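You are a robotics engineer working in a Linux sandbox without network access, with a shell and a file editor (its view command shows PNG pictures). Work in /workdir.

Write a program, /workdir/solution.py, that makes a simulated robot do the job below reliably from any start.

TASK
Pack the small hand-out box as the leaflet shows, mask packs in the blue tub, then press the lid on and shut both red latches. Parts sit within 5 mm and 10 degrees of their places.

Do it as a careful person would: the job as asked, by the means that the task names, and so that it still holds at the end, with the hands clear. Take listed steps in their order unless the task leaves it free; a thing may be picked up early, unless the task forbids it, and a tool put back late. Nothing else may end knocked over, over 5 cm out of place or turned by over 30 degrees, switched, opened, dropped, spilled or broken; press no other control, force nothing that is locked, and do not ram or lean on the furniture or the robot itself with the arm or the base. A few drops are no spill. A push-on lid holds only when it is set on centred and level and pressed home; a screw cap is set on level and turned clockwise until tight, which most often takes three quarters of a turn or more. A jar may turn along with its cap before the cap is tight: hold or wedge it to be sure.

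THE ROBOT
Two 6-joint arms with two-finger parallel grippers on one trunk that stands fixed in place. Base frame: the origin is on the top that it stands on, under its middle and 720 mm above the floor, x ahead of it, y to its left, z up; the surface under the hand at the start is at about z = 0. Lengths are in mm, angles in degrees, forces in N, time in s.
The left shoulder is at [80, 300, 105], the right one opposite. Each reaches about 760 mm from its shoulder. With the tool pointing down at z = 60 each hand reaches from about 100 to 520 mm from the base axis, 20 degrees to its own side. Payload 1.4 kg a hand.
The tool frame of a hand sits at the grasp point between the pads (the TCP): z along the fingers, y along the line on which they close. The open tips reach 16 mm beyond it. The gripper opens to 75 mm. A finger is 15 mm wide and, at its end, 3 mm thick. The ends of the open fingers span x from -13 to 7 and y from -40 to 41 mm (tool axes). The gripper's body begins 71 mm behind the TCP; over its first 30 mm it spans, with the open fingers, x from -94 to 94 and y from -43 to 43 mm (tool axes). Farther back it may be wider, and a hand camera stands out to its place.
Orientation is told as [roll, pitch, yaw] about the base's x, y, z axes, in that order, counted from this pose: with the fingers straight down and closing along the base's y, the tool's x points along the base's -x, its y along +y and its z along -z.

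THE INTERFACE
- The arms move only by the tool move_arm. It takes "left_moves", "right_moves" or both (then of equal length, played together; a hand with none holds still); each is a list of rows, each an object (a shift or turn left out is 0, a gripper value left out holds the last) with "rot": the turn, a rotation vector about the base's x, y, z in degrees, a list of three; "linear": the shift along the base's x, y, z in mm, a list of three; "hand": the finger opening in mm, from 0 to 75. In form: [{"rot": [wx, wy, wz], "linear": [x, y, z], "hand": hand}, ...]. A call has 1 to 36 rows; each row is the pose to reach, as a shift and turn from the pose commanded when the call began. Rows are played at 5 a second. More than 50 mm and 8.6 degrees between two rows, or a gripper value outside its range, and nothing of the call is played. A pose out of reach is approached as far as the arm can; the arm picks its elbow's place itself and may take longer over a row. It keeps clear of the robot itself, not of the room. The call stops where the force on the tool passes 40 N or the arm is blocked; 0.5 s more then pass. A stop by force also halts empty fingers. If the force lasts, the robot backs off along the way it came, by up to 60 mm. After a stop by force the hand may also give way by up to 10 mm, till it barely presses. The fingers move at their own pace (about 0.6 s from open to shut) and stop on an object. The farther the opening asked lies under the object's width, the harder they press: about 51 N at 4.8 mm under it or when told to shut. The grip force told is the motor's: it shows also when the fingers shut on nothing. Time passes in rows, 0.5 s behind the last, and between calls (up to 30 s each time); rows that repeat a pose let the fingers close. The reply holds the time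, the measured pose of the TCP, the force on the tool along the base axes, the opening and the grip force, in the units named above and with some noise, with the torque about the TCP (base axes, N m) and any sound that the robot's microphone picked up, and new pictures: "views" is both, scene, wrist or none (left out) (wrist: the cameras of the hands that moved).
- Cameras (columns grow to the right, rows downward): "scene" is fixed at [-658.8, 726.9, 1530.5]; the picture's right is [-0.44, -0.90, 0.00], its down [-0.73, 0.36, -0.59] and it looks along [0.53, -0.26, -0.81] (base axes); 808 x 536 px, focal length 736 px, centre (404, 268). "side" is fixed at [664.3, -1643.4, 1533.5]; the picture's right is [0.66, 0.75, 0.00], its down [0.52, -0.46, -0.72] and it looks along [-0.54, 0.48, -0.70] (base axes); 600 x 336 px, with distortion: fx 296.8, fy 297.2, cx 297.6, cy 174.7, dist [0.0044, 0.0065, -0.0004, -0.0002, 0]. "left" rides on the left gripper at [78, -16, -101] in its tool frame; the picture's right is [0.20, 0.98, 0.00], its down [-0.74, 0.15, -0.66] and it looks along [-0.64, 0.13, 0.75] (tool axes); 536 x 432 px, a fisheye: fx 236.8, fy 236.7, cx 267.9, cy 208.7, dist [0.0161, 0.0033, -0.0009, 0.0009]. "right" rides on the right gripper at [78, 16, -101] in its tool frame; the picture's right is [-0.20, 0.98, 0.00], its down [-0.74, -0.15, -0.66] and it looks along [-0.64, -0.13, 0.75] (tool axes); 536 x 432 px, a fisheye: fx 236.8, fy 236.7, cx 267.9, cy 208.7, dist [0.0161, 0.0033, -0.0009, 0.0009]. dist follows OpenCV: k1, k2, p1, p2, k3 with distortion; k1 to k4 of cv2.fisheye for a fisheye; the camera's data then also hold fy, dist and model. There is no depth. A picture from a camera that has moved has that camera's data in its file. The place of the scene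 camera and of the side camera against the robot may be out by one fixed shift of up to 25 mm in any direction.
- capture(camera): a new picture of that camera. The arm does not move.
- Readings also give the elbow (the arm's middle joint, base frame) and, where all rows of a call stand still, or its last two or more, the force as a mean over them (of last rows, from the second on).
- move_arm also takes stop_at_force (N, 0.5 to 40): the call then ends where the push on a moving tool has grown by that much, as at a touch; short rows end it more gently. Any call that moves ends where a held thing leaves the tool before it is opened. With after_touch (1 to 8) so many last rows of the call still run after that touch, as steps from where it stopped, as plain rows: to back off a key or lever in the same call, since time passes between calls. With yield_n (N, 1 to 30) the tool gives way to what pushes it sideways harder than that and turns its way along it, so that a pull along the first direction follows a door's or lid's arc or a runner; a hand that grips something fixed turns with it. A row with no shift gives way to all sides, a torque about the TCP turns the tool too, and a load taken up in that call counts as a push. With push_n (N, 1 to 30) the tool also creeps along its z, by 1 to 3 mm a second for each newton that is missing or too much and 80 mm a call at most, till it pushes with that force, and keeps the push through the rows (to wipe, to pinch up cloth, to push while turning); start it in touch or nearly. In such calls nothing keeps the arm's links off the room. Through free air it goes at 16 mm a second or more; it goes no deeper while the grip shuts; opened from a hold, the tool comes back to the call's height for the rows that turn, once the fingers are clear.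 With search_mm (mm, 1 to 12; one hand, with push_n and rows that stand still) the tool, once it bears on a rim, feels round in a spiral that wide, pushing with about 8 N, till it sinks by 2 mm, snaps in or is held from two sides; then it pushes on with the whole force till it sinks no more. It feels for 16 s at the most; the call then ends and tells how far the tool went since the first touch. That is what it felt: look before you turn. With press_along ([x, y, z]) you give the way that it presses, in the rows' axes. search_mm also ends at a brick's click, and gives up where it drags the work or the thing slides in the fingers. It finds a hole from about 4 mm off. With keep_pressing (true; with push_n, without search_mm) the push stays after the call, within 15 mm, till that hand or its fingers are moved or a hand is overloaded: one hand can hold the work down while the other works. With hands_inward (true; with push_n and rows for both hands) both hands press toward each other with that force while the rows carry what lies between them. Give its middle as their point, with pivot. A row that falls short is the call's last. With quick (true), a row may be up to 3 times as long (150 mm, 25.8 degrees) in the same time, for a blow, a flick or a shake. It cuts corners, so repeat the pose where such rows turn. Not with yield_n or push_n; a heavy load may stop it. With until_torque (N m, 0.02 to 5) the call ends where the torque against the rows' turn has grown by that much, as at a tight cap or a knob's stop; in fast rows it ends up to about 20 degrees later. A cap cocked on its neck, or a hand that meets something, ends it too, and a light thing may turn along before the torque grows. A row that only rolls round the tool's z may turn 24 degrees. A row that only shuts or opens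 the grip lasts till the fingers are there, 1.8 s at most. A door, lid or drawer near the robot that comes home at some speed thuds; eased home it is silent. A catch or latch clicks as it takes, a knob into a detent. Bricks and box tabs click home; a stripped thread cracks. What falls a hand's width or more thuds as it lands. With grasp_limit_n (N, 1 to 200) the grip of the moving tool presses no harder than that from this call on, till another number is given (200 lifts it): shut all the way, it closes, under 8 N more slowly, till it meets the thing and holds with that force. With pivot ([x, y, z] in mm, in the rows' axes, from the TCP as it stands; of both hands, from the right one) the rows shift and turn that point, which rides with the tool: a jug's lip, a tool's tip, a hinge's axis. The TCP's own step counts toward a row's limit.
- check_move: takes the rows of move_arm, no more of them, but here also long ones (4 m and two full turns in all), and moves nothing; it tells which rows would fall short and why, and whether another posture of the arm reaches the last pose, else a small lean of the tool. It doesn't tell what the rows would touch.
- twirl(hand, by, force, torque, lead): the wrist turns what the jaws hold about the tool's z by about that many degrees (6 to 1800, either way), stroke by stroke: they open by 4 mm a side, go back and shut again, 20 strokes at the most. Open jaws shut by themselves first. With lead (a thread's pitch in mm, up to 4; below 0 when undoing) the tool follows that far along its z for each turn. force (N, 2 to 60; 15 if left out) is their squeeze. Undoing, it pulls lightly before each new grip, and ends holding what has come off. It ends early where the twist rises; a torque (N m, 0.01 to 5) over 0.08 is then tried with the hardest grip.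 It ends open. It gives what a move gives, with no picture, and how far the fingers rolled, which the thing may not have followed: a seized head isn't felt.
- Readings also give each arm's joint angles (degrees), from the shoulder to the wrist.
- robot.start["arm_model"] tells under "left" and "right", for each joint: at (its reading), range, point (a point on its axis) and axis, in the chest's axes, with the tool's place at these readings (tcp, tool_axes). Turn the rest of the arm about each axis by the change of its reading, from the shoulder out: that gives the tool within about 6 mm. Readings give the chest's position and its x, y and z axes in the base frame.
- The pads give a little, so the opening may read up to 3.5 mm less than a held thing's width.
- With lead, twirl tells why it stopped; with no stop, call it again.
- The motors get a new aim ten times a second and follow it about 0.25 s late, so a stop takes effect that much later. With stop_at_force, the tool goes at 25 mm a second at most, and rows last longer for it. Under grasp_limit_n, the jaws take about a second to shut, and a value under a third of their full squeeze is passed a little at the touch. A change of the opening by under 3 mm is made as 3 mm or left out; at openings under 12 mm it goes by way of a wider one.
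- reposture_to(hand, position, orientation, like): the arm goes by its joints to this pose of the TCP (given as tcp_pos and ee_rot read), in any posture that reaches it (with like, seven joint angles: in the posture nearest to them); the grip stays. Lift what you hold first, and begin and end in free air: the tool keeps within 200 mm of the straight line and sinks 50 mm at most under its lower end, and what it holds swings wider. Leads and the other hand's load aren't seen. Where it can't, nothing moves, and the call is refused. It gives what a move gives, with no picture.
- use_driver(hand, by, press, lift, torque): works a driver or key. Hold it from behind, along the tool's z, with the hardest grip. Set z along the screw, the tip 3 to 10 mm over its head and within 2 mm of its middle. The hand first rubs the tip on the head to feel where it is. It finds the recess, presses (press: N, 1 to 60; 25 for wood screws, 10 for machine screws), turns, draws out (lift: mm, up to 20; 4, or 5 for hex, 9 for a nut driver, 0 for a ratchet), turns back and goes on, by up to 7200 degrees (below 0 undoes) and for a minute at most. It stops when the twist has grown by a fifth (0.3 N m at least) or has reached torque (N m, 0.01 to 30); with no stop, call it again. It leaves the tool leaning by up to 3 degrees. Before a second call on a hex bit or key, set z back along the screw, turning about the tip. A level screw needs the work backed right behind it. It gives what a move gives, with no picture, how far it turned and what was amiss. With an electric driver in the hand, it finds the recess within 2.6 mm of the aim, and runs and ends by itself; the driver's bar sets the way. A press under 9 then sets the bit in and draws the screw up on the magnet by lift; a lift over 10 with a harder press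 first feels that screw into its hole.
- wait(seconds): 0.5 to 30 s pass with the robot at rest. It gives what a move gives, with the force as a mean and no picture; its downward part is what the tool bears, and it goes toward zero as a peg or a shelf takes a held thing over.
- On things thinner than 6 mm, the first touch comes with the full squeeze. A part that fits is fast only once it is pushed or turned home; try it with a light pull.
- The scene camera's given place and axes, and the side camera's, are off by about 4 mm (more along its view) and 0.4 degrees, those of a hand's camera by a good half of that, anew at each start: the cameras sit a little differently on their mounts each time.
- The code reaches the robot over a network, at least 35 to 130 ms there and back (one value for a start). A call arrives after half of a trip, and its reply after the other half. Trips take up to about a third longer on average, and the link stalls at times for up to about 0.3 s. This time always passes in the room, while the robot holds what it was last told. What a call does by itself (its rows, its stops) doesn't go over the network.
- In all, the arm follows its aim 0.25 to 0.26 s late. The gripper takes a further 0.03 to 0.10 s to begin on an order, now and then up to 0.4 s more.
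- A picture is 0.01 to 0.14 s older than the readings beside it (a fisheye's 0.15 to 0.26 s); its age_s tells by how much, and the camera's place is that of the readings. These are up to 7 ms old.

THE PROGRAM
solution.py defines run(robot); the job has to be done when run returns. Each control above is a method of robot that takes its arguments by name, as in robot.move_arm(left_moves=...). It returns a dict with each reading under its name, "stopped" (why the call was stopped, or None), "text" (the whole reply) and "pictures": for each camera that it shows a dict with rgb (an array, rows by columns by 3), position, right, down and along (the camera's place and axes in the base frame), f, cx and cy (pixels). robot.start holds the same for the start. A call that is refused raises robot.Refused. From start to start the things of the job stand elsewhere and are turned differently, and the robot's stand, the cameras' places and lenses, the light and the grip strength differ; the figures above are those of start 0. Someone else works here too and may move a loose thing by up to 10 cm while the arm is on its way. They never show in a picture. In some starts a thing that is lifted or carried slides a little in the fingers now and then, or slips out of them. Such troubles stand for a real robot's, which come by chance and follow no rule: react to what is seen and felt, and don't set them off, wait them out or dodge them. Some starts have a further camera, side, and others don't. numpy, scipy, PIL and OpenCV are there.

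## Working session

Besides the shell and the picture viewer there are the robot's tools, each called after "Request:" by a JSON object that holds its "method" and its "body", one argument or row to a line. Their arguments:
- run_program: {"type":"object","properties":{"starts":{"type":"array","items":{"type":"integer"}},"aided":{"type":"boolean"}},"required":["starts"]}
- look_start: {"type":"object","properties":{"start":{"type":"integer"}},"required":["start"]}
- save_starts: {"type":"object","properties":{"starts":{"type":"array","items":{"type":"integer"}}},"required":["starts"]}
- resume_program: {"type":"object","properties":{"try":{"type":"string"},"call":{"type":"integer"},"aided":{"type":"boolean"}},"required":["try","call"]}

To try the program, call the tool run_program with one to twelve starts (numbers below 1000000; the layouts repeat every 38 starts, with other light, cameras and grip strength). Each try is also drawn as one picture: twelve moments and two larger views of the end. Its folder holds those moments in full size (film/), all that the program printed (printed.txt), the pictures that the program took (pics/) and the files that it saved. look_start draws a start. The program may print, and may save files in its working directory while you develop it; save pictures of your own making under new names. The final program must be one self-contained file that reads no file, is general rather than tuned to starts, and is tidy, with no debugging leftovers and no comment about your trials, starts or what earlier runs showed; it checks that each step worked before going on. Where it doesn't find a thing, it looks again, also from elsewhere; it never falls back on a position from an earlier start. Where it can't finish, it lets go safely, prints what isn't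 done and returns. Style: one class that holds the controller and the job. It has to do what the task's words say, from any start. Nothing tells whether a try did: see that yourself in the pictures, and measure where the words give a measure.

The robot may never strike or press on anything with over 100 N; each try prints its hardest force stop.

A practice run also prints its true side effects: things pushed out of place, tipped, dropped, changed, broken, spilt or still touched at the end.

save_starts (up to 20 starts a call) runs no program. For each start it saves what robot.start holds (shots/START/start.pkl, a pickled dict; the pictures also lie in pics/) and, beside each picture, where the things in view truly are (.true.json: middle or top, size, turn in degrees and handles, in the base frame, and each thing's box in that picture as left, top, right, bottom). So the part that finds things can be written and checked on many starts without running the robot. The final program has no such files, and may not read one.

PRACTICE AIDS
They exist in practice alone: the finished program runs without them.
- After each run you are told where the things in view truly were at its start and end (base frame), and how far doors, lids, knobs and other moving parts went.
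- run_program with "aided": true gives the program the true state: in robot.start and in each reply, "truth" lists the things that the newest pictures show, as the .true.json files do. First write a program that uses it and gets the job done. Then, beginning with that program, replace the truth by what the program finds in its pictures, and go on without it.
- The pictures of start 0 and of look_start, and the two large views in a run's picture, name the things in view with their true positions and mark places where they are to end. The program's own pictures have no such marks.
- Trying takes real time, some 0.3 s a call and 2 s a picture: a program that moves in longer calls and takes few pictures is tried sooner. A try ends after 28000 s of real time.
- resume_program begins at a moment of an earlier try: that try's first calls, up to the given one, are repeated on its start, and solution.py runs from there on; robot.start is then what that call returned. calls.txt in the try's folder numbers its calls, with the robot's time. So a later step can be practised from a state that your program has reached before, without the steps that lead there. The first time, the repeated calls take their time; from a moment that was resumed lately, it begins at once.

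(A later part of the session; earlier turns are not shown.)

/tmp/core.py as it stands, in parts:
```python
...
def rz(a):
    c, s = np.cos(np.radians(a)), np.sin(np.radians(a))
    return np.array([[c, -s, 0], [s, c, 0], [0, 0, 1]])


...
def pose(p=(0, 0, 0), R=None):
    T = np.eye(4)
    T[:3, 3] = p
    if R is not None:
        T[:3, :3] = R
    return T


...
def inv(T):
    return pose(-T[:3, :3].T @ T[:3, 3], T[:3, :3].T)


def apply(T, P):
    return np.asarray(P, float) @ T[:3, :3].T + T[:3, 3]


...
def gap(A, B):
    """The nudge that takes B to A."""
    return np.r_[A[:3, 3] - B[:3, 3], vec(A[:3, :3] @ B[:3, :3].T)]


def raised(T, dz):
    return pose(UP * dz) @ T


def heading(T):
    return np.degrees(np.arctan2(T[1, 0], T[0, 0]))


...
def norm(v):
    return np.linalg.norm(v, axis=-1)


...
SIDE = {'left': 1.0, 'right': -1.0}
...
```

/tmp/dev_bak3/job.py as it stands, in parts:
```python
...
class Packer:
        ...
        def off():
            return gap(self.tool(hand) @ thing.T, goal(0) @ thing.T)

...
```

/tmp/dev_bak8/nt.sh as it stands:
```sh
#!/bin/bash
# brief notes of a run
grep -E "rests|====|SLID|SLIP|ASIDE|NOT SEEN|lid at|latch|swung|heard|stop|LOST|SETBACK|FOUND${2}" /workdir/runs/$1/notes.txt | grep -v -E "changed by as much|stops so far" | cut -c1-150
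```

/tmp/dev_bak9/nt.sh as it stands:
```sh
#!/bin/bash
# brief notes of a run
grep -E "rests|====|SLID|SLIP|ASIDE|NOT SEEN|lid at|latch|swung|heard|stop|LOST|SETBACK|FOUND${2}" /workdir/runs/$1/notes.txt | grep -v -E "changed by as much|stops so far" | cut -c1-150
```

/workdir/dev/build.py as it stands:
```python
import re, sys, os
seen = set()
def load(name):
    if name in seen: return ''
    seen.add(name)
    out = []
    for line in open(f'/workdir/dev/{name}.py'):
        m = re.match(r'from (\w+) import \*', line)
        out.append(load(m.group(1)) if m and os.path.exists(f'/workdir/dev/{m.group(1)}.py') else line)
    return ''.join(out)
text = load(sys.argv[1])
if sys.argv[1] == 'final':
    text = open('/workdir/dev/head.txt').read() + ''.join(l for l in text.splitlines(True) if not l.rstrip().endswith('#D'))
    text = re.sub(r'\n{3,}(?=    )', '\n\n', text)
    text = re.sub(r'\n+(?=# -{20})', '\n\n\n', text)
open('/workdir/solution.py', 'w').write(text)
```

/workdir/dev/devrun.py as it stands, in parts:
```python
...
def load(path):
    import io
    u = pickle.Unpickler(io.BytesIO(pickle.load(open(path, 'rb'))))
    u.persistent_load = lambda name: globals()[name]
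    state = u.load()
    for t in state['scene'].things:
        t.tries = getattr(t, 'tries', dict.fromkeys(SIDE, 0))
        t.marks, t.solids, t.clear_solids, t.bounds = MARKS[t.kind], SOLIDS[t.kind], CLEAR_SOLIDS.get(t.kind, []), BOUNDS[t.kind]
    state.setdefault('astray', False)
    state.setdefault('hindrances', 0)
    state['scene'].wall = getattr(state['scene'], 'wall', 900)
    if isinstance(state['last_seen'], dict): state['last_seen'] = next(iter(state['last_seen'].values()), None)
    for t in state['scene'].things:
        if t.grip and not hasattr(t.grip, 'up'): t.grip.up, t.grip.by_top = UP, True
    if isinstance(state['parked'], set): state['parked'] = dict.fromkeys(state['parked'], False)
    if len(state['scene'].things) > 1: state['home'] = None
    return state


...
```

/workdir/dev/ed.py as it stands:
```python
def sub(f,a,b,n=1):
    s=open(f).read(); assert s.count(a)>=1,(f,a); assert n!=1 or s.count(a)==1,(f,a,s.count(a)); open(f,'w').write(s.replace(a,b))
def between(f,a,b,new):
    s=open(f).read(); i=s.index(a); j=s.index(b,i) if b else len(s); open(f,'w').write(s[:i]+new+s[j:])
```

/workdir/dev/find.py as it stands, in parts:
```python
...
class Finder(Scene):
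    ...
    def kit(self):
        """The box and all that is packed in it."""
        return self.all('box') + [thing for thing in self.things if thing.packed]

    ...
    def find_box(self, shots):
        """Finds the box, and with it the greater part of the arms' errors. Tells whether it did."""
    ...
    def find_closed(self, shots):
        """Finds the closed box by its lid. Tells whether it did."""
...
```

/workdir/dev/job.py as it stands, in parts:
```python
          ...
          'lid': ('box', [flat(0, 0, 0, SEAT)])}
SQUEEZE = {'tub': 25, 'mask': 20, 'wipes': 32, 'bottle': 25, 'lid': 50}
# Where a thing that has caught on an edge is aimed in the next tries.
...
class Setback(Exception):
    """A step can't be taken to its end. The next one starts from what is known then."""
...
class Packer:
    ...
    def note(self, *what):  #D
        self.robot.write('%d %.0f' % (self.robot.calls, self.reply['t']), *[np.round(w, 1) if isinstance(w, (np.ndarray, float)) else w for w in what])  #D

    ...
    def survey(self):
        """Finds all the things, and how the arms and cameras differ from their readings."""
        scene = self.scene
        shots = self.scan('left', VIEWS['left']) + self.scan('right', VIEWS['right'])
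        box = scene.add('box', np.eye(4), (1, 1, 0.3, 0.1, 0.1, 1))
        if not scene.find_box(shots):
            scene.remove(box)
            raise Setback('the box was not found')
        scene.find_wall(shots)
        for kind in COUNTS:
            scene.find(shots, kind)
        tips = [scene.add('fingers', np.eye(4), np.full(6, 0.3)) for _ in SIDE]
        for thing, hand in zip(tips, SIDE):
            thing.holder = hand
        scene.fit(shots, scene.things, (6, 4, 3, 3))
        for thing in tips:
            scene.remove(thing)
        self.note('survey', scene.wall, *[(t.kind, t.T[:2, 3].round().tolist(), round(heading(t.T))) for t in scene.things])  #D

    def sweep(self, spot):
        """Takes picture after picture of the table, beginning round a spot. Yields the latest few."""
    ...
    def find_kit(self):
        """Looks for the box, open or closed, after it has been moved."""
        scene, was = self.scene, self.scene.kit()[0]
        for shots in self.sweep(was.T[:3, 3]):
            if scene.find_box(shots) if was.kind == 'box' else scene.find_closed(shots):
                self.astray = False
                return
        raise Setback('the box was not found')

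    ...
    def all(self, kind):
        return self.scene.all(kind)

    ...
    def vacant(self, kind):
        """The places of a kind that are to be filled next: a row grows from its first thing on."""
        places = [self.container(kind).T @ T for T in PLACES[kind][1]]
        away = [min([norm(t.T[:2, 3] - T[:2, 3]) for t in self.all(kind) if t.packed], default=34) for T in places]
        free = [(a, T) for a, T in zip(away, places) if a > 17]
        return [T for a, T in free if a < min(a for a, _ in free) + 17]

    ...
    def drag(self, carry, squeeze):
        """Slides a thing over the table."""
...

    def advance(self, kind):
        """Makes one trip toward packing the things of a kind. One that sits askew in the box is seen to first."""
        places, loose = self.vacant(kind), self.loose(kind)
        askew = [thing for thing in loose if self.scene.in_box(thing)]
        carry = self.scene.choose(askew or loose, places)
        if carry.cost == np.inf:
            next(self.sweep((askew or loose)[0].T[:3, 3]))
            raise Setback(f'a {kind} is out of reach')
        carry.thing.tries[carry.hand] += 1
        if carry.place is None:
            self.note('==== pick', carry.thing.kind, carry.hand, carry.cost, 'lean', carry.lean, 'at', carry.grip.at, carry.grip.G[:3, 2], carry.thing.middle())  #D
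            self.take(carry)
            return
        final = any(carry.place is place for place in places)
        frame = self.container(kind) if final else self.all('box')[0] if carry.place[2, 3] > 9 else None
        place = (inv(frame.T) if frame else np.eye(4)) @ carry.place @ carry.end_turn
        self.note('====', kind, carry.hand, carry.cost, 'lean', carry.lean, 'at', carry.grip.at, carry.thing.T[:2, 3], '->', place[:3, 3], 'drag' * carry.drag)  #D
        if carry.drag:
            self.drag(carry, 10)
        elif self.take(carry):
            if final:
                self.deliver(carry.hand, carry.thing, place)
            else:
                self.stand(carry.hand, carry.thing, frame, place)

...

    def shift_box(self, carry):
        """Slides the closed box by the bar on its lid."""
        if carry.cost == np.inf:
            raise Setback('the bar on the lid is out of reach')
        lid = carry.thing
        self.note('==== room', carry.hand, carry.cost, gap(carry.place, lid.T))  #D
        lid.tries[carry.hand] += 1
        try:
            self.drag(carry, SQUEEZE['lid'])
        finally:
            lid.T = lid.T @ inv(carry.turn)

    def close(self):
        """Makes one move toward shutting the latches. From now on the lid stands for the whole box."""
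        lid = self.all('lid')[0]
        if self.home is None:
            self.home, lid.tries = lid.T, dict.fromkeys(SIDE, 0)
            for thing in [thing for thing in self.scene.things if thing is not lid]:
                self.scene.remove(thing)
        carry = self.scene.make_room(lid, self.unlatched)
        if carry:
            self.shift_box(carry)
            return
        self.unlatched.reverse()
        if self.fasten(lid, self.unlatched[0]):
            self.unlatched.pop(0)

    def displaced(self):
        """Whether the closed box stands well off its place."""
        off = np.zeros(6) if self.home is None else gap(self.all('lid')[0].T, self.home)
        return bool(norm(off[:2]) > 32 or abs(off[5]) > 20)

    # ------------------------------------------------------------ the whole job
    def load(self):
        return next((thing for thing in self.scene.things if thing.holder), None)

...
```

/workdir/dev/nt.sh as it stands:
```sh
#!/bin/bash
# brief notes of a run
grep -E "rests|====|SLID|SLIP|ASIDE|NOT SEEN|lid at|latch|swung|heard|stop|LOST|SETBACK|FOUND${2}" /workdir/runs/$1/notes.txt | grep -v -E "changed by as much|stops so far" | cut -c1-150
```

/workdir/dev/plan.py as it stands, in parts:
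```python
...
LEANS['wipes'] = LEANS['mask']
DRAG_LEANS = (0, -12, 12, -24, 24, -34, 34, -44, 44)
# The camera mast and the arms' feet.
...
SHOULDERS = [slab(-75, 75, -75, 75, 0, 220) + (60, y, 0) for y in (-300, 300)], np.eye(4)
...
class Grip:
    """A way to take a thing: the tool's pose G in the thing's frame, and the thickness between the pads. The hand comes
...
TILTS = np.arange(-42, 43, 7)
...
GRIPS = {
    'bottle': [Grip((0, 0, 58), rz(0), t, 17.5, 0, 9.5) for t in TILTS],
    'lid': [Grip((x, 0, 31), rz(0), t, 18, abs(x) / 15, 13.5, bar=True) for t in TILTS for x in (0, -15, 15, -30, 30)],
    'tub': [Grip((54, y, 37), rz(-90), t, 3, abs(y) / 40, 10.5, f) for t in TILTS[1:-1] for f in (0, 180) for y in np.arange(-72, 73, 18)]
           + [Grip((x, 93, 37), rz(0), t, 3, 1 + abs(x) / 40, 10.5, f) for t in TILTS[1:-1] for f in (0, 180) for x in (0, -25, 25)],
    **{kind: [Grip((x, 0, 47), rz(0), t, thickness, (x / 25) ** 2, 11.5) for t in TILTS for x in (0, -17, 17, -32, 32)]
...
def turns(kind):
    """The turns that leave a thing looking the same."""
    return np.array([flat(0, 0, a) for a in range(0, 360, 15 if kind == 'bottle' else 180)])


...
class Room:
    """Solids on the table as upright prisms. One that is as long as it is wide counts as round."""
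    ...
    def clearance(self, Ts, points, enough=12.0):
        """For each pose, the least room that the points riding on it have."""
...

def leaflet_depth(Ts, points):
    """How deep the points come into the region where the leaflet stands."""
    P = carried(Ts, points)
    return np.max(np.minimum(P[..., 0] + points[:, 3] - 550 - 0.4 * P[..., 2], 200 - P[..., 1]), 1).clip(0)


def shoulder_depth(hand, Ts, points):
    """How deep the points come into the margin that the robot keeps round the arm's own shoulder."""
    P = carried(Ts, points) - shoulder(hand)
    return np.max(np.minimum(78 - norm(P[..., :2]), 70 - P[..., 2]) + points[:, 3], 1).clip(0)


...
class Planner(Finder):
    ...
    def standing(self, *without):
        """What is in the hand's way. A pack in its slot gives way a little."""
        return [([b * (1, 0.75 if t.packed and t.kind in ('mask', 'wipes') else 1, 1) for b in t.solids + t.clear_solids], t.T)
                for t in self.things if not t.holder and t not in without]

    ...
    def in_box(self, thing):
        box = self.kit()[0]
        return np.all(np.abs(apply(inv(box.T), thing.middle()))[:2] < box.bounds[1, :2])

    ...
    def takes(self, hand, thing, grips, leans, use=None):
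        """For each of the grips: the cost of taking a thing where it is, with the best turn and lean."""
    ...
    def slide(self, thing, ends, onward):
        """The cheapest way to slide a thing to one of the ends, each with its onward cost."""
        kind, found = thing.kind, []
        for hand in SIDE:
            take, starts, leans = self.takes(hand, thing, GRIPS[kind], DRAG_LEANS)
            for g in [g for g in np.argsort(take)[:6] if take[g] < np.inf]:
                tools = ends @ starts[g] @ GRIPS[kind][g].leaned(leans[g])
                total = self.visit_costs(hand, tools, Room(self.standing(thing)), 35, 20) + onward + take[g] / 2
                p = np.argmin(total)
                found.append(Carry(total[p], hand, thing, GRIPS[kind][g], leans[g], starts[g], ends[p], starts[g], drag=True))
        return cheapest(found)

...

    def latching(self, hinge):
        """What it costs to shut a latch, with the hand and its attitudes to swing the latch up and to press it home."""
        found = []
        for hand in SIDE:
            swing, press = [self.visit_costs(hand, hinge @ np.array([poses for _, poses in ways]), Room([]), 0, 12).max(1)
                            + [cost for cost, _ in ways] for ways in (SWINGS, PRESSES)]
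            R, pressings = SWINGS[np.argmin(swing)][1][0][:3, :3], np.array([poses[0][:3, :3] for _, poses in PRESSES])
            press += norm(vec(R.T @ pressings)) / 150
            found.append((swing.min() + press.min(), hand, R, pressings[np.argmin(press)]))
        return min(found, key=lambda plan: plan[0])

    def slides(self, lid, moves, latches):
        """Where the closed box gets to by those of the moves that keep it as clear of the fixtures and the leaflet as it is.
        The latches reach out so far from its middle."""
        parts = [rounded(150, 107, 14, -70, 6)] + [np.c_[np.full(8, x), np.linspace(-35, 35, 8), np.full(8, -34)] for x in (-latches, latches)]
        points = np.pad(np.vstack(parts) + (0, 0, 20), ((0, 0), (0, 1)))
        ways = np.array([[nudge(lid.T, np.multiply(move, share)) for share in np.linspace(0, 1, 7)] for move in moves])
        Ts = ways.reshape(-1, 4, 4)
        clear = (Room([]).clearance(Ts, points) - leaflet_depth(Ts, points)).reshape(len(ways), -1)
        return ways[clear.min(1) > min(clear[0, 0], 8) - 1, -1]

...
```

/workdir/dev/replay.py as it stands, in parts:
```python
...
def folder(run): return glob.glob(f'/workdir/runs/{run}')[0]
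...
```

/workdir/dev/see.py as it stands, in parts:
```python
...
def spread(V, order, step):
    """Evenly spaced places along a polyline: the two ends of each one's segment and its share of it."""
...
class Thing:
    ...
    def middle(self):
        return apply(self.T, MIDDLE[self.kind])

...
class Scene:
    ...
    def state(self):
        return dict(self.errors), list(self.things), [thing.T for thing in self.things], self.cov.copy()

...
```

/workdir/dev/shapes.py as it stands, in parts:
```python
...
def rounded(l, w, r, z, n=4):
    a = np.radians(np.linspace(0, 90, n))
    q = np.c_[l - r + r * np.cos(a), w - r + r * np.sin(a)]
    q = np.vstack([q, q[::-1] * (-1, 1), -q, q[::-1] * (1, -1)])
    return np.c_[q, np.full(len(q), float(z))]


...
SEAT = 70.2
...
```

View /workdir/start0/pics/000_scene.png

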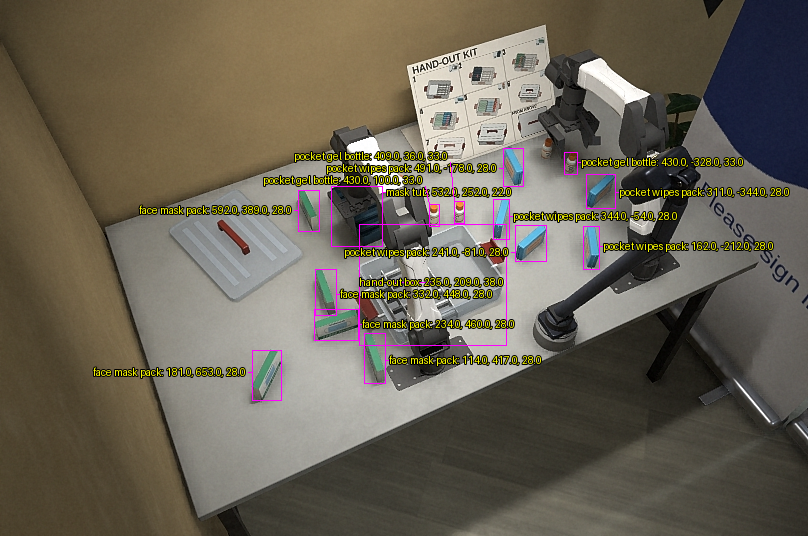

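```bash
cd /workdir/dev; cat > /tmp/e4.py <<'EOF'
from ed import *
sub('plan.py', """    'lid': [Grip((x, 0, 31), rz(0), t, 18, abs(x) / 15, 13.5, bar=True) for t in TILTS for x in (0, -15, 15, -30, 30)],
""", """    'lid': [Grip((x, 0, 31), rz(0), t, 18, abs(x) / 15, 13.5, bar=True) for t in TILTS for x in (0, -15, 15, -30, 30)],
    'box': [Grip((x, y, 70), rz(0), t, 6, abs(x) / 30, 10.5, f) for t in TILTS[::2] for f in (0, 180) for x in (0, -30, 30) for y in (-104, 104)],
""")
sub('plan.py', "range(0, 360, 15 if kind == 'bottle' else 180)", "range(0, 360, {'bottle': 15, 'box': 360}.get(kind, 180))")
sub('plan.py', "        return np.all(np.abs(apply(inv(box.T), thing.middle()))[:2] < box.bounds[1, :2])",
 "        return thing is not box and np.all(np.abs(apply(inv(box.T), thing.middle()))[:2] < box.bounds[1, :2])")
sub('plan.py', "self.takes(hand, thing, GRIPS[kind], DRAG_LEANS)", "self.takes(hand, thing, GRIPS[kind], DRAG_LEANS[kind])")
sub('plan.py', "DRAG_LEANS = (0, -12, 12, -24, 24, -34, 34, -44, 44)", "DRAG_LEANS = {'lid': (0, -12, 12, -24, 24, -34, 34, -44, 44), 'box': (0,)}")
sub('plan.py', '''def leaflet_depth(Ts, points):
''', '''def box_points(latches):
    """Points round the foot of the box and along its latches, which reach out so far from its middle."""
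    V = rounded(150, 107, 14, 20, 6)
    a, b, f = spread(V, np.r_[:len(V), 0], 8.0)
    ends = [np.c_[np.full(8, x), np.linspace(-35, 35, 8), np.full(8, 56)] for x in (-latches, latches)]
    return np.pad(np.vstack([V[a] + (V[b] - V[a]) * f] + ends), ((0, 0), (0, 1)))


def leaflet_depth(Ts, points):
''')
sub('plan.py', '''        """Where the closed box gets to by those of the moves that keep it as clear of the fixtures and the leaflet as it is.
        The latches reach out so far from its middle."""
        parts = [rounded(150, 107, 14, -70, 6)] + [np.c_[np.full(8, x), np.linspace(-35, 35, 8), np.full(8, -34)] for x in (-latches, latches)]
        points = np.pad(np.vstack(parts) + (0, 0, 20), ((0, 0), (0, 1)))
''', '''        """Where the closed box gets to by those of the moves that keep it as clear of the fixtures and the leaflet as it is."""
        points = box_points(latches) - (0, 0, SEAT, 0)
''')
sub('plan.py', '''    def latching(self, hinge):
''', '''    def make_way(self):
        """The way to slide the empty box off an arm's foot, if it stands where the shoulder would meet the lid."""
        box, points = self.all('box')[0], box_points(193)
        if self.kit() != [box] or sum(box.tries.values()) > 1 or Room([SHOULDERS]).clearance(box.T[None], points)[0] > 0:
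            return None
        ends = np.array([pose((x, y, 0)) @ box.T for x in range(0, 31, 6) for y in range(-18, 19, 6)])
        clear = Room(self.standing(box) + [SHOULDERS]).clearance(ends, points)
        carry = self.slide(box, ends, np.where(clear > 3, norm(ends[:, :2, 3] - box.T[:2, 3]) / 3 - clear, np.inf))
        return carry if carry.cost < np.inf else None

    def latching(self, hinge):
''')
sub('job.py', "'bottle': 25, 'lid': 50}", "'bottle': 25, 'lid': 50, 'box': 25}")
sub('job.py', """        self.note('survey', scene.wall""", """        self.home = raised(box.T, SEAT)
        self.note('survey', scene.wall""")
sub('job.py', '''        places, loose = self.vacant(kind), self.loose(kind)
''', '''        carry = self.scene.make_way()
        if carry:
            self.shift_box(carry)
            return
        places, loose = self.vacant(kind), self.loose(kind)
''')
between('job.py', '    def shift_box(self, carry):', '    def close(self):', '')
sub('job.py', '''    def advance(self, kind):
''', '''    def shift_box(self, carry):
        """Slides the box, by a wall or by the bar on its lid."""
        if carry.cost == np.inf:
            raise Setback('the box is out of reach')
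        thing = carry.thing
        self.note('==== room', carry.hand, carry.cost, carry.grip.at, gap(carry.place, thing.T))  #D
        thing.tries[carry.hand] += 1
        try:
            self.drag(carry, SQUEEZE[thing.kind])
        finally:
            thing.T = thing.T @ inv(carry.turn)

    def advance(self, kind):
''')
sub('job.py', '''        if self.home is None:
            self.home, lid.tries = lid.T, dict.fromkeys(SIDE, 0)
''', '''        if self.all('box'):
            self.home, lid.tries = min(self.home @ turns('lid'), key=lambda T: norm(gap(T, lid.T))), dict.fromkeys(SIDE, 0)
''')
sub('job.py', '''        off = np.zeros(6) if self.home is None else gap(self.all('lid')[0].T, self.home)
        return bool(norm(off[:2]) > 32 or abs(off[5]) > 20)
''', '''        off = np.zeros(6) if self.unlatched else gap(self.all('lid')[0].T, self.home)
        return bool(norm(off[:2]) > 38 or abs(off[5]) > 22)
''')
sub('devrun.py', "    if len(state['scene'].things) > 1: state['home'] = None\n", "    if state.get('home') is None and state['scene'].all('box'): state['home'] = raised(state['scene'].all('box')[0].T, SEAT)\n")
EOF
PYTHONPATH=. python3 /tmp/e4.py
cat > t73.py <<'EOF'
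from replay import *
for f in sorted(glob.glob('/workdir/runs/03[5-9]_start*')+glob.glob('/workdir/runs/040_start*')):
    cks=sorted(glob.glob(f+'/ck/*.pkl'))
    if len(cks)<2: continue
    sc=load(cks[1])['scene']; box=sc.all('box')[0]
    t=time.time(); c=sc.make_way()
    print(os.path.basename(f), box.T[:2,3], round(heading(box.T)), Room([SHOULDERS]).clearance(box.T[None],box_points(193),40), c and (c.hand,round(c.cost,1),c.grip.at,c.grip.tilt,gap(c.place,box.T)), round(time.time()-t,1))
EOF
python3 t73.py
```

```text
035_start114 [239.7 212.1] 91 [-4.2] ('left', np.float64(-4.1), array([   0., -104.,   70.]), np.int64(0), array([18., -6.,  0.,  0.,  0.,  0.])) 0.1
035_start115 [301.7  94.2] -18 [20.7] None 0.0
035_start116 [323.7  -3.2] -84 [20.6] None 0.0
035_start117 [277.8   6.1] -85 [20.6] None 0.0
035_start118 [253.   17.3] 102 [20.6] None 0.0
035_start119 [245.6 -65. ] 11 [19.2] None 0.0
035_start120 [304.5 114.2] -87 [20.6] None 0.0
035_start121 [263.6 142.5] 94 [17.5] None 0.0
036_start122 [302.7 112.6] -93 [20.6] None 0.0
036_start123 [242.   -4.3] 178 [-0.6] ('left', np.float64(-4.7), array([   0., -104.,   70.]), np.int64(-14), array([12.,  0.,  0.,  0.,  0.,  0.])) 0.1
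036_start124 [284.8 181. ] -96 [20.9] None 0.0
036_start125 [296.3 148. ] -85 [20.8] None 0.0
036_start126 [293.7 111.6] -80 [20.7] None 0.0
036_start127 [314.7 212.7] -88 [20.7] None 0.0
036_start128 [360.9 303.3] -90 [20.7] None 0.0
036_start129 [365.  127.5] -94 [20.8] None 0.0
037_start119 [245.1 -65.5] 12 [18.9] None 0.0
037_start124 [278.3 183.4] -96 [20.9] None 0.0
037_start125 [293.9 149.1] -85 [20.8] None 0.0
037_start126 [295.2 114.2] -80 [20.6] None 0.0
037_start129 [299.5 172.2] -95 [21.] None 0.0
038_start130 [314.  126.5] -105 [20.9] None 0.0
038_start131 [336.   -8.8] -99 [20.6] None 0.0
038_start132 [ 285.  -107.5] 178 [20.9] None 0.0
038_start133 [264.7 139.6] -95 [20.6] None 0.0
038_start134 [321.6 189.7] -98 [20.7] None 0.0
038_start135 [342.7 201.9] -90 [20.7] None 0.0
038_start136 [252.3 -27.1] 4 [6.7] None 0.0
038_start137 [297.6 217.5] -90 [20.9] None 0.0
040_start145 [234.1  59.8] 85 [20.6] None 0.0
040_start146 [263.3 133.6] 87 [20.7] None 0.0
040_start147 [335.1 190.7] -92 [21.1] None 0.0
040_start148 [260.6 -57.6] -176 [20.7] None 0.0
040_start149 [296.3 157.3] 179 [20.9] None 0.0
040_start150 [337.   -0.8] -87 [20.7] None 0.0
040_start151 [274.9  22.3] 80 [20.7] None 0.0
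040_start152 [238.3 209.9] 91 [-5.5] ('left', np.float64(-4.1), array([   0., -104.,   70.]), np.int64(0), array([18., -6.,  0.,  0.,  0.,  0.])) 0.1
040_start153 [305.  97.] -18 [20.8] None 0.0
040_start154 [319.8  -1.9] -84 [20.6] None 0.0
```

```bash
cd /workdir/dev; grep -h "survey" ../runs/03[67]_start129/notes.txt ../runs/03[67]_start124/notes.txt | cut -c1-420; ls ../runs/037_start129/ck | head -4;  ls ../runs/036_start129/ck | head -4; grep -l "box is not where" ../runs/*/notes.txt; head -c 600 ../runs/037_start129/calls.txt
```

```text
19 68 survey 955 ('box', [365.0, 127.0], -94) ('tub', [593.0, 364.0], 95) ('lid', [586.0, 572.0], 3) ('mask', [260.0, 572.0], 121) ('mask', [386.0, 389.0], 172) ('mask', [237.0, 399.0], 136) ('mask', [354.0, 445.0], 172) ('mask', [208.0, 659.0], 15) ('wipes', [494.0, -5.0], 53) ('wipes', [224.0, -109.0], 41) ('wipes', [350.0, -339.0], 32) ('wipes', [234.0, -359.0], 175) ('wipes', [337.0, -165.0], 8) ('bottle', [497.0
19 68 survey 955 ('box', [299.0, 172.0], -95) ('tub', [591.0, 365.0], 94) ('lid', [586.0, 573.0], 2) ('mask', [384.0, 392.0], 172) ('mask', [235.0, 404.0], 135) ('mask', [260.0, 575.0], 120) ('mask', [353.0, 448.0], 172) ('mask', [209.0, 663.0], 15) ('wipes', [218.0, -105.0], 40) ('wipes', [489.0, -3.0], 52) ('wipes', [226.0, -355.0], 174) ('wipes', [330.0, -162.0], 8) ('wipes', [342.0, -336.0], 31) ('bottle', [493.0
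19 68 survey 950 ('box', [285.0, 181.0], -96) ('tub', [542.0, 278.0], 168) ('lid', [614.0, 576.0], 169) ('mask', [332.0, 422.0], 55) ('mask', [249.0, 498.0], 88) ('mask', [236.0, 625.0], 173) ('mask', [162.0, 408.0], 162) ('mask', [364.0, 630.0], 38) ('wipes', [194.0, -33.0], 166) ('wipes', [439.0, -85.0], 87) ('wipes', [498.0, -223.0], 131) ('wipes', [324.0, -96.0], 176) ('wipes', [375.0, -315.0], 101) ('bottle', [4
19 68 survey 950 ('box', [278.0, 183.0], -96) ('tub', [535.0, 282.0], 169) ('lid', [606.0, 580.0], 169) ('mask', [324.0, 425.0], 55) ('mask', [241.0, 500.0], 89) ('mask', [227.0, 627.0], 173) ('mask', [155.0, 410.0], 162) ('mask', [355.0, 633.0], 39) ('wipes', [188.0, -32.0], 166) ('wipes', [494.0, -219.0], 132) ('wipes', [435.0, -82.0], 88) ('wipes', [319.0, -93.0], 176) ('wipes', [372.0, -312.0], 102) ('bottle', [1
000.pkl
019.pkl
033.pkl
047.pkl
000.pkl
019.pkl
033.pkl
046.pkl
../runs/036_start128/notes.txt
../runs/040_start152/notes.txt
1 2.5 s move_arm
2 8.6 s move_arm
3 11.5 s move_arm
4 14.4 s move_arm
5 17.3 s move_arm
6 21.6 s move_arm
7 25.8 s move_arm
8 28.5 s move_arm
9 33.2 s move_arm
10 37.1 s move_arm
11 39.3 s move_arm
12 43.2 s move_arm
13 45.7 s move_arm
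14 48.6 s move_arm
15 52.9 s move_arm
16 57.2 s move_arm
17 59.9 s move_arm
18 64.6 s move_arm
19 67.9 s move_arm
20 86.3 s move_arm
21 91.2 s move_arm
22 94.4 s move_arm
23 96.4 s move_arm
24 99.0 s move_arm
25 101.4 s move_arm
26 106.3 s move_arm
27 110.5 s move_arm
28 114.1 s move_arm
29 116.8 s move_arm
30 118.9 s move_arm
31 121.7 s move_arm
32 123.0 s move
```

```bash
cd /workdir/dev; bash nt.sh 036_start128 "|survey" | head -24;  bash nt.sh 037_start129 "|survey" | head -8; python3 - <<'EOF'
from replay import *
for run in ('036_start128','036_start129','037_start129'):
    cks=sorted(glob.glob(folder(run)+'/ck/*.pkl'))
    print(run,[(os.path.basename(c)[:-4],load(c)['scene'].kit()[0].T[:2,3].round().tolist()) for c in cks[1::3]])
EOF
```

```text
19 66 survey 1055 ('box', [361.0, 303.0], -90) ('tub', [592.0, 392.0], 95) ('lid', [608.0, 638.0], 175) ('mask', [158.0, 688.0], 116) ('mask', [387.0,
19 66 ==== tub left 7.2 lean 0 at [ 54. -54.  37.] [592.1 391.8] -> [-79.   0.   4.] 
21 88 look [-0.1 -0.2 -0.1  0.  -0.1 -0.1] bo0.27/82 li0.90/225 LOST
21 88 SETBACK the box is not where it was
23 97 ==== tub left 9.1 lean 0 at [ 54. -72.  37.] [593.1 388.5] -> [-79.   0.   4.] 
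29 118    in hand [ 1.4  1.6  4.4 -0.2  1.3 -1.2] 2.6 SLID
42 156 rests [0.9 0.8 0.6] 1.0 True ([31], 0.76, 127)
42 156 ==== mask left 1.4 lean 0 at [ 0.  0. 47.] [143.9 489. ] -> [ -0. -34.   3.] 
54 191 rests [-0.2  0.2  0.4] 1.2 True ([26, -20, -24], 0.98, 38)
54 191 ==== mask left 1.8 lean 0 at [ 0.  0. 47.] [158.7 685. ] -> [0. 0. 3.] 
66 226 rests [0.3 1.9 0.4] 1.0 True ([28, -20, -23], 1.0, 38)
66 226 ==== mask left 2.0 lean 0 at [ 0.  0. 47.] [386.6 586.3] -> [-0. 34.  3.] 
79 261 rests [-0.7  1.2  0.3] 1.1 True ([28, -22, -25], 1.0, 38)
79 261 ==== mask left 2.9 lean -12 at [ 0.  0. 47.] [215.3 796.9] -> [  0. -68.   3.] 
86 280 ==== mask left 5.0 lean -12 at [-17.   0.  47.] [215.3 797.5] -> [  0. -68.   3.] 
99 315 rests [0.  0.1 0.2] 0.7 True ([27, -31, -36], 0.91, 50)
99 315 ==== mask left 6.0 lean -22 at [ 0.  0. 47.] [355.2 835.8] -> [ 0. 68.  3.] 
105 337    in hand [ 0.1  0.2  3.7  0.1 -0.9  0.3] 17.0 SLID
111 352 rests [-0.1 -0.6  0.2] 1.0 True ([29, -23, -26], 1.0, 38)
111 352 ==== wipes left 1.5 lean 0 at [ 0.  0. 47.] [298.1   3.7] -> [ 33.3 -34.    4. ] 
127 397 rests [-0.7  1.4  0.1] 1.2 True ([12, -20, -10], 0.67, 45)
127 397 ==== wipes left 2.7 lean 0 at [ 0.  0. 47.] [497.5 133.3] -> [33.3  0.   4. ] 
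141 433 rests [-0.6  1.8  0.4] 0.9 True ([34, -11, -5], 0.97, 57)
141 433 ==== wipes left 3.2 lean -12 at [ 0.  0. 47.] [522.6  12.1] -> [33.3 34.   4. ] 
19 68 survey 955 ('box', [299.0, 172.0], -95) ('tub', [591.0, 365.0], 94) ('lid', [586.0, 573.0], 2) ('mask', [384.0, 392.0], 172) ('mask', [235.0, 40
19 68 ==== tub left 7.2 lean 0 at [ 54. -72.  37.] [590.6 365.1] -> [-79.   0.   4.] 
26 106    in hand [ 0.6  1.5  4.6  0.2  1.1 -1.3] 2.5 SLID
33 126 rests [-2.1  1.4  0. ] 0.6 True ([28], 0.74, 126)
33 126 ==== mask left 1.5 lean 0 at [ 0.  0. 47.] [353.1 448.4] -> [0. 0. 3.] 
47 166 rests [-0.7 -0.5  0.2] 0.4 True ([14, -17, -22], 0.68, 38)
47 166 ==== mask left 1.7 lean 0 at [ 0.  0. 47.] [383.8 392.4] -> [ 0. 34.  3.] 
59 203 rests [-0.6 -0.1  0.1] 1.0 True ([15, -38, -45], 0.65, 52)
036_start128 [('019', [361.0, 303.0]), ('042', [361.0, 302.0]), ('079', [360.0, 302.0]), ('111', [360.0, 302.0]), ('157', [360.0, 303.0]), ('197', [360.0, 303.0]), ('238', [361.0, 302.0]), ('284', [363.0, 300.0]), ('320', [363.0, 300.0])]
036_start129 [('019', [365.0, 127.0]), ('058', [364.0, 127.0]), ('096', [364.0, 127.0]), ('143', [365.0, 128.0]), ('202', [364.0, 128.0]), ('241', [364.0, 129.0]), ('281', [364.0, 126.0]), ('329', [365.0, 121.0])]
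037_start129 [('019', [299.0, 172.0]), ('059', [297.0, 172.0]), ('100', [297.0, 172.0]), ('154', [298.0, 174.0]), ('188', [298.0, 173.0])]
```

```bash
cd /workdir/dev; cat > /tmp/e5.py <<'EOF'
from ed import *
sub('job.py', '''        """Looks for the box, open or closed, after it has been moved."""
        scene, was = self.scene, self.scene.kit()[0]
        for shots in self.sweep(was.T[:3, 3]):
            if scene.find_box(shots) if was.kind == 'box' else scene.find_closed(shots):
                self.astray = False
                return
''', '''        """Looks for the box, open or closed, after someone has moved it. Where they have put it is its place from then on."""
        scene, box = self.scene, self.scene.kit()[0]
        was = box.T
        for shots in self.sweep(was[:3, 3]):
            if scene.find_box(shots) if box.kind == 'box' else scene.find_closed(shots):
                self.astray, self.home = False, box.T @ inv(was) @ self.home
                return
''')
sub('plan.py', '''        if self.kit() != [box] or sum(box.tries.values()) > 1 or Room([SHOULDERS]).clearance(box.T[None], points)[0] > 0:
''', '''        depth = max(shoulder_depth(hand, box.T[None], points)[0] for hand in SIDE)
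        if depth < 3 or self.kit() != [box] or sum(box.tries.values()) > 1:
''')
EOF
PYTHONPATH=. python3 /tmp/e5.py; python3 t73.py | grep -v None; python3 build.py devrun; cat conf.json
```

```text
035_start114 [239.7 212.1] 91 [-4.2] ('left', np.float64(-4.1), array([   0., -104.,   70.]), np.int64(0), array([18., -6.,  0.,  0.,  0.,  0.])) 0.1
040_start152 [238.3 209.9] 91 [-5.5] ('left', np.float64(-4.1), array([   0., -104.,   70.]), np.int64(0), array([18., -6.,  0.,  0.,  0.,  0.])) 0.1
{"minutes":45}
```

Request:
{"method": "run_program", "body": {
  "starts": [190,228,266]
}}

```text
start 190: the program ran to its end; ended at 921 s after 315 calls; force stops 0; side effects: none; picture: runs/041_start190/film.png
truly, at the start (base frame, mm): hand-out box middle [235.0, 209.0, 38.0], turned 91.0 degrees; mask tub middle [532.0, 252.0, 22.0], turned 92.0 degrees; face mask pack middle [592.0, 389.0, 28.0], turned -2.0 degrees; pocket wipes pack middle [162.0, -212.0, 28.0], turned -28.0 degrees; pocket gel bottle middle [430.0, -328.0, 33.0], turned 161.0 degrees; face mask pack middle [332.0, 448.0, 28.0], turned -6.0 degrees; pocket wipes pack middle [241.0, -81.0, 28.0], turned -72.0 degrees; pocket gel bottle middle [430.0, 100.0, 33.0], turned 90.0 degrees; face mask pack middle [181.0, 653.0, 28.0], turned -45.0 degrees; pocket wipes pack middle [491.0, -178.0, 28.0], turned 170.0 degrees; pocket gel bottle middle [409.0, 36.0, 33.0], turned -73.0 degrees; face mask pack middle [114.0, 417.0, 28.0], turned -8.0 degrees; pocket wipes pack middle [344.0, -54.0, 28.0], turned 138.0 degrees; pocket gel bottle middle [561.0, 135.0, 33.0], turned -133.0 degrees; face mask pack middle [234.0, 460.0, 28.0], turned 85.0 degrees; pocket wipes pack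 middle [311.0, -344.0, 28.0], turned -70.0 degrees
truly, at the end (base frame, mm): hand-out box middle [248.0, 192.0, 38.0], turned 90.0 degrees; mask tub middle [246.0, 110.0, 26.0], turned 91.0 degrees; face mask pack middle [313.0, 111.0, 36.0], turned -89.0 degrees; pocket wipes pack middle [179.0, 222.0, 32.0], turned -89.0 degrees; pocket gel bottle middle [178.0, 295.0, 37.0], turned -125.0 degrees; face mask pack middle [245.0, 110.0, 36.0], turned -89.0 degrees; pocket wipes pack middle [247.0, 223.0, 32.0], turned -89.0 degrees; pocket gel bottle middle [280.0, 294.0, 37.0], turned -178.0 degrees; face mask pack middle [279.0, 110.0, 36.0], turned 91.0 degrees; pocket wipes pack middle [213.0, 224.0, 32.0], turned -90.0 degrees; pocket gel bottle middle [314.0, 295.0, 37.0], turned -41.0 degrees; face mask pack middle [177.0, 110.0, 36.0], turned -89.0 degrees; pocket wipes pack middle [281.0, 223.0, 32.0], turned 92.0 degrees; pocket gel bottle middle [247.0, 294.0, 37.0], turned 153.0 degrees; face mask pack middle [211.0, 108.0, 36.0], turned -89.0 degrees; pocket wipes pack middle [315.0, 223.0, 32.0], turned 91.0 degrees
The box is packed and shut.

start 228: the program ran to its end; ended at 962 s after 325 calls; force stops 0; side effects: none; picture: runs/041_start228/film.png
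truly, at the start (base frame, mm): hand-out box middle [235.0, 209.0, 38.0], turned 91.0 degrees; mask tub middle [532.0, 252.0, 22.0], turned 92.0 degrees; face mask pack middle [592.0, 389.0, 28.0], turned -2.0 degrees; pocket wipes pack middle [162.0, -212.0, 28.0], turned -28.0 degrees; pocket gel bottle middle [430.0, -328.0, 33.0], turned 161.0 degrees; face mask pack middle [332.0, 448.0, 28.0], turned -6.0 degrees; pocket wipes pack middle [241.0, -81.0, 28.0], turned -72.0 degrees; pocket gel bottle middle [430.0, 100.0, 33.0], turned 90.0 degrees; face mask pack middle [181.0, 653.0, 28.0], turned -45.0 degrees; pocket wipes pack middle [491.0, -178.0, 28.0], turned 170.0 degrees; pocket gel bottle middle [409.0, 36.0, 33.0], turned -73.0 degrees; face mask pack middle [114.0, 417.0, 28.0], turned -8.0 degrees; pocket wipes pack middle [344.0, -54.0, 28.0], turned 138.0 degrees; pocket gel bottle middle [561.0, 135.0, 33.0], turned -133.0 degrees; face mask pack middle [234.0, 460.0, 28.0], turned 85.0 degrees; pocket wipes pack middle [311.0, -344.0, 28.0], turned -70.0 degrees
truly, at the end (base frame, mm): hand-out box middle [287.0, 208.0, 38.0], turned 91.0 degrees; mask tub middle [288.0, 126.0, 26.0], turned 91.0 degrees; face mask pack middle [356.0, 124.0, 36.0], turned -90.0 degrees; pocket wipes pack middle [320.0, 240.0, 32.0], turned -88.0 degrees; pocket gel bottle middle [216.0, 311.0, 37.0], turned 10.0 degrees; face mask pack middle [253.0, 124.0, 36.0], turned -89.0 degrees; pocket wipes pack middle [251.0, 239.0, 32.0], turned -89.0 degrees; pocket gel bottle middle [318.0, 313.0, 37.0], turned 162.0 degrees; face mask pack middle [321.0, 125.0, 36.0], turned 91.0 degrees; pocket wipes pack middle [217.0, 241.0, 32.0], turned -89.0 degrees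; pocket gel bottle middle [352.0, 313.0, 37.0], turned -15.0 degrees; face mask pack middle [220.0, 126.0, 36.0], turned -89.0 degrees; pocket wipes pack middle [286.0, 239.0, 32.0], turned 92.0 degrees; pocket gel bottle middle [285.0, 309.0, 37.0], turned -127.0 degrees; face mask pack middle [287.0, 124.0, 36.0], turned -89.0 degrees; pocket wipes pack middle [354.0, 241.0, 32.0], turned 91.0 degrees
The box is packed and shut.

start 266: the program ran to its end; ended at 1116 s after 377 calls; force stops 0; side effects: none; picture: runs/041_start266/film.png
truly, at the start (base frame, mm): hand-out box middle [235.0, 209.0, 38.0], turned 91.0 degrees; mask tub middle [532.0, 252.0, 22.0], turned 92.0 degrees; face mask pack middle [592.0, 389.0, 28.0], turned -2.0 degrees; pocket wipes pack middle [162.0, -212.0, 28.0], turned -28.0 degrees; pocket gel bottle middle [430.0, -328.0, 33.0], turned 161.0 degrees; face mask pack middle [332.0, 448.0, 28.0], turned -6.0 degrees; pocket wipes pack middle [241.0, -81.0, 28.0], turned -72.0 degrees; pocket gel bottle middle [430.0, 100.0, 33.0], turned 90.0 degrees; face mask pack middle [181.0, 653.0, 28.0], turned -45.0 degrees; pocket wipes pack middle [491.0, -178.0, 28.0], turned 170.0 degrees; pocket gel bottle middle [409.0, 36.0, 33.0], turned -73.0 degrees; face mask pack middle [114.0, 417.0, 28.0], turned -8.0 degrees; pocket wipes pack middle [344.0, -54.0, 28.0], turned 138.0 degrees; pocket gel bottle middle [561.0, 135.0, 33.0], turned -133.0 degrees; face mask pack middle [234.0, 460.0, 28.0], turned 85.0 degrees; pocket wipes pack middle [311.0, -344.0, 28.0], turned -70.0 degrees
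truly, at the end (base frame, mm): hand-out box middle [248.0, 190.0, 38.0], turned 91.0 degrees; mask tub middle [246.0, 110.0, 26.0], turned 92.0 degrees; face mask pack middle [177.0, 106.0, 36.0], turned -88.0 degrees; pocket wipes pack middle [214.0, 221.0, 32.0], turned -89.0 degrees; pocket gel bottle middle [213.0, 293.0, 37.0], turned 37.0 degrees; face mask pack middle [246.0, 109.0, 36.0], turned -88.0 degrees; pocket wipes pack middle [248.0, 222.0, 32.0], turned -89.0 degrees; pocket gel bottle middle [247.0, 292.0, 37.0], turned -70.0 degrees; face mask pack middle [279.0, 109.0, 36.0], turned 92.0 degrees; pocket wipes pack middle [180.0, 222.0, 32.0], turned -90.0 degrees; pocket gel bottle middle [281.0, 295.0, 37.0], turned 19.0 degrees; face mask pack middle [314.0, 111.0, 36.0], turned -88.0 degrees; pocket wipes pack middle [281.0, 222.0, 32.0], turned 91.0 degrees; pocket gel bottle middle [315.0, 293.0, 37.0], turned -137.0 degrees; face mask pack middle [211.0, 108.0, 36.0], turned -88.0 degrees; pocket wipes pack middle [316.0, 222.0, 32.0], turned 91.0 degrees
Setback: a tub slipped out of the fingers
Setback: the box is not where it was
Setback: the box is not where it was
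The box is packed and shut.
```

```bash
cd /workdir/dev; for s in 190 228 266; do echo "## $s"; bash nt.sh 041_start$s "|dragged" | grep -v -E "rests.*True|==== (mask|wipes|bottle)" ; done; python3 - <<'EOF'
from replay import *
for run in ('041_start190','041_start228','041_start266'):
    cks=sorted(glob.glob(folder(run)+'/ck/*.pkl'))
    print(run,[(os.path.basename(c)[:-4],load(c)['scene'].kit()[0].T[:2,3].round().tolist()) for c in cks[1:]])
EOF
```

```text
## 190
19 67 ==== room left -4.0 [   0. -104.   70.] [18. -6.  0.  0.  0.  0.]
28 102 dragged [-2.4 -0.3  1.6 -0.1  0.5 -0.1]
30 106 ==== tub left 5.6 lean 0 at [54. 18. 37.] [535.4 253. ] -> [-79.   0.   4.] 
36 126    in hand [ 1.9 -0.1  5.1 -0.2  3.3  0.6] 2.5 SLID
182 554 rests [ -17.4 -285.1   -3.8] 29.9 False ([16], 0.73, 45)
229 688 stop ['row 16 (row 16: joint 4 at its end (1 is at the shoulder); short by 3.0 mm and 1.0  [-7.4 -1.   1.  -0.4  2.4  0. ] [2.1, -1.1, 0.4]
261 782 ==== lid left 3.9 lean 0 at [ 0.  0. 31.] [604.2 601.8] -> [ 0.  -0.  70.2] 
272 822    lid at 0 [-1.7  0.   1.4  0.1  0.3  0. ]
276 TEXT ['heard: snap']
279 834 ==== latch left [248.9 355.2]
280 840 latch -5.0 [-3. -0.  0.] 1.0
286 855    swung 37.3 [ 3.  -0.6 -3.2] [ 1.4  6.2 -2.1]
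288 860 latch 82.0 [0. 0. 0.] 0.9
295 TEXT ['heard: click']
297 877 latch 89.5 [0. 0. 0.] 0.9
297 877 ==== latch right [249.8  27.2]
299 884 latch -11.5 [-2.   0.5  0. ] 1.0
305 898    swung 38.6 [ 3.9 -0.1 -4.2] [-2.1 -4.4 -6. ]
307 904 latch 79.5 [0. 0. 0.] 0.9
312 TEXT ['heard: click']
314 918 latch 88.0 [0. 0. 0.] 1.0
## 228
19 67 ==== tub left 5.5 lean 0 at [54. 18. 37.] [534.4 252.2] -> [-79.   0.   4.] 
173 528 rests [ -53.2 -256.    -3.7] 0.9 False ([11], 0.64, 45)
237 716 rests [ -50.9 -323.6   -3.4] 0.4 False ([20], 0.83, 40)
263 794 rests [ -91.1 -287.9   -3.4] 0.2 False ([19], 0.83, 37)
276 835 ==== lid left 4.0 lean 0 at [ 0.  0. 31.] [603.4 600.2] -> [ 0.   0.  70.2] 
286 TEXT ['heard: snap']
286 869    lid at 0 [-0.6 -0.1  0.3  0.   0.2  0.4]
289 874 ==== latch left [284.5 363.4]
290 880 latch -6.0 [-3.  -1.   0.2] 1.0
296 895    swung 37.3 [ 3.4 -1.1 -3.5] [-0.8  1.9 -1.4]
298 900 latch 82.0 [ 0.  -1.5  0. ] 0.9
305 TEXT ['heard: click']
307 917 latch 90.5 [ 0. -1.  0.] 0.9
307 917 ==== latch right [291.   35.9]
309 924 latch -11.0 [-6.   0.   0.3] 1.0
315 938    swung 38.6 [ 2.4 -0.3 -4.1] [-1.5 -3.9 -3. ]
317 944 latch 80.0 [ 0. -1.  0.] 0.9
322 TEXT ['heard: click']
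324 958 latch 86.5 [-0. -2.  0.] 1.0
## 266
19 66 ==== room left -4.0 [   0. -104.   70.] [18. -6.  0.  0.  0.  0.]
27 98 dragged [-2.3  1.3  2.3  0.2  0.7  0.1]
29 102 ==== tub left 5.5 lean 0 at [54. 18. 37.] [535.6 255.4] -> [-79.   0.   4.] 
35 122 SLIPPED tub [236.5 183.1 135.5] set()
35 122 SETBACK a tub slipped out of the fingers 
43 FOUND tub [572.4 216.5  22. ] [0.0, -0.0, 1.0] 92 []
43 159 ==== tub left 6.4 lean 0 at [54. 54. 37.] [572.4 216.5] -> [-79.   0.   4.] 
44 168 stop ['row 17 (row 17: joint 4 at its end (1 is at the shoulder); short by 7.0 mm and 2.0  [-6.3  2.8  0.5  1.   2.1 -1.2] [8.2, -1.5, 2.5]
197 599 rests [ -16.9 -249.4   -3.8] 1.1 False ([10], 0.61, 47)
215 652 look [-0.1  0.  -0.1 -0.  -0.1 -0. ] bo0.24/69 LOST
215 652 SETBACK the box is not where it was 
225 692    in hand [-3.3 -0.  -4.3  0.  -2.5 -0. ] 18.5 SLID
247 750 look [-0.1  0.  -0.1 -0.  -0.  -0. ] bo0.21/62 LOST
247 750 SETBACK the box is not where it was 
276 845 rests [ -53.3 -321.7   -3.8] 0.3 False ([18], 0.8, 38)
302 923 rests [ -53.  -321.    -3.8] 0.3 False ([21], 0.84, 40)
315 963 ==== lid left 4.0 lean 0 at [ 0.  0. 31.] [603.2 606.3] -> [-0.   0.  70.2] 
325 TEXT ['heard: snap']
325 996    lid at 0 [-1.  -1.2  0.6  0.   0.1  0.1]
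328 1001 ==== latch left [245.1 361.1]
330 1008 latch -14.0 [-2.  -0.5  0.8] 1.0
336 1022    swung 36.0 [-0.7 -2.2  2.2] [0.3 6.6 0.9]
338 1027 latch 60.5 [ 0.  -0.5  0. ] 0.9
338 1027 ==== latch right [251.6  25. ]
340 1034 latch -11.5 [-4.   1.   0.5] 1.0
346 1048    swung 38.6 [ 3.8  0.6 -4.5] [-0.7 -3.9 -5.4]
348 1054 latch 76.0 [ 0. -1.  0.] 0.9
355 TEXT ['heard: click']
357 1070 latch 88.5 [0. 0. 0.] 1.0
357 1070 ==== latch left [249.7 359. ]
359 1078 latch 61.0 [-0.   0.5  0. ] 1.0
365 1091    swung 37.3 [ 1.3 -2.1 -2.6] [-0.1  5.6 -0.9]
367 1097 latch 80.5 [0. 0. 0.] 0.9
374 TEXT ['heard: click']
376 1113 latch 89.0 [-0.5 -0.5  0. ] 0.9
041_start190 [('019', [238.0, 210.0]), ('030', [253.0, 204.0]), ('042', [251.0, 205.0]), ('055', [252.0, 204.0]), ('067', [252.0, 204.0]), ('082', [251.0, 204.0]), ('094', [252.0, 204.0]), ('106', [252.0, 204.0]), ('121', [252.0, 203.0]), ('136', [252.0, 200.0]), ('153', [252.0, 197.0]), ('169', [252.0, 197.0]), ('182', [253.0, 197.0]), ('199', [253.0, 195.0]), ('211', [251.0, 195.0]), ('223', [253.0, 195.0]), ('235', [253.0, 194.0]), ('248', [252.0, 193.0]), ('261', [251.0, 192.0]), ('279', [251.0, 192.0]), ('297', [249.0, 190.0]), ('314', [252.0, 194.0])]
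041_start228 [('019', [290.0, 209.0]), ('035', [289.0, 209.0]), ('047', [290.0, 208.0]), ('061', [289.0, 208.0]), ('076', [289.0, 208.0]), ('088', [290.0, 209.0]), ('100', [290.0, 208.0]), ('115', [290.0, 207.0]), ('131', [289.0, 205.0]), ('146', [290.0, 203.0]), ('162', [290.0, 201.0]), ('173', [291.0, 204.0]), ('189', [290.0, 202.0]), ('201', [290.0, 203.0]), ('213', [290.0, 202.0]), ('225', [289.0, 201.0]), ('237', [289.0, 201.0]), ('250', [289.0, 201.0]), ('263', [290.0, 202.0]), ('276', [289.0, 202.0]), ('289', [290.0, 201.0]), ('307', [287.0, 199.0]), ('324', [289.0, 211.0])]
041_start266 [('019', [238.0, 212.0]), ('029', [255.0, 207.0]), ('035', [255.0, 208.0]), ('043', [254.0, 208.0]), ('055', [253.0, 208.0]), ('068', [253.0, 208.0]), ('080', [252.0, 208.0]), ('095', [253.0, 208.0]), ('107', [253.0, 208.0]), ('121', [253.0, 208.0]), ('137', [253.0, 207.0]), ('154', [254.0, 205.0]), ('170', [254.0, 204.0]), ('186', [254.0, 202.0]), ('197', [254.0, 203.0]), ('213', [254.0, 202.0]), ('215', [254.0, 201.0]), ('218', [254.0, 203.0]), ('231', [254.0, 201.0]), ('245', [253.0, 201.0]), ('247', [253.0, 201.0]), ('250', [253.0, 203.0]), ('264', [251.0, 203.0]), ('276', [253.0, 204.0]), ('289', [251.0, 201.0]), ('302', [252.0, 201.0]), ('315', [251.0, 200.0]), ('328', [251.0, 199.0]), ('338', [249.0, 188.0]), ('357', [252.0, 196.0]), ('376', [249.0, 193.0])]
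```

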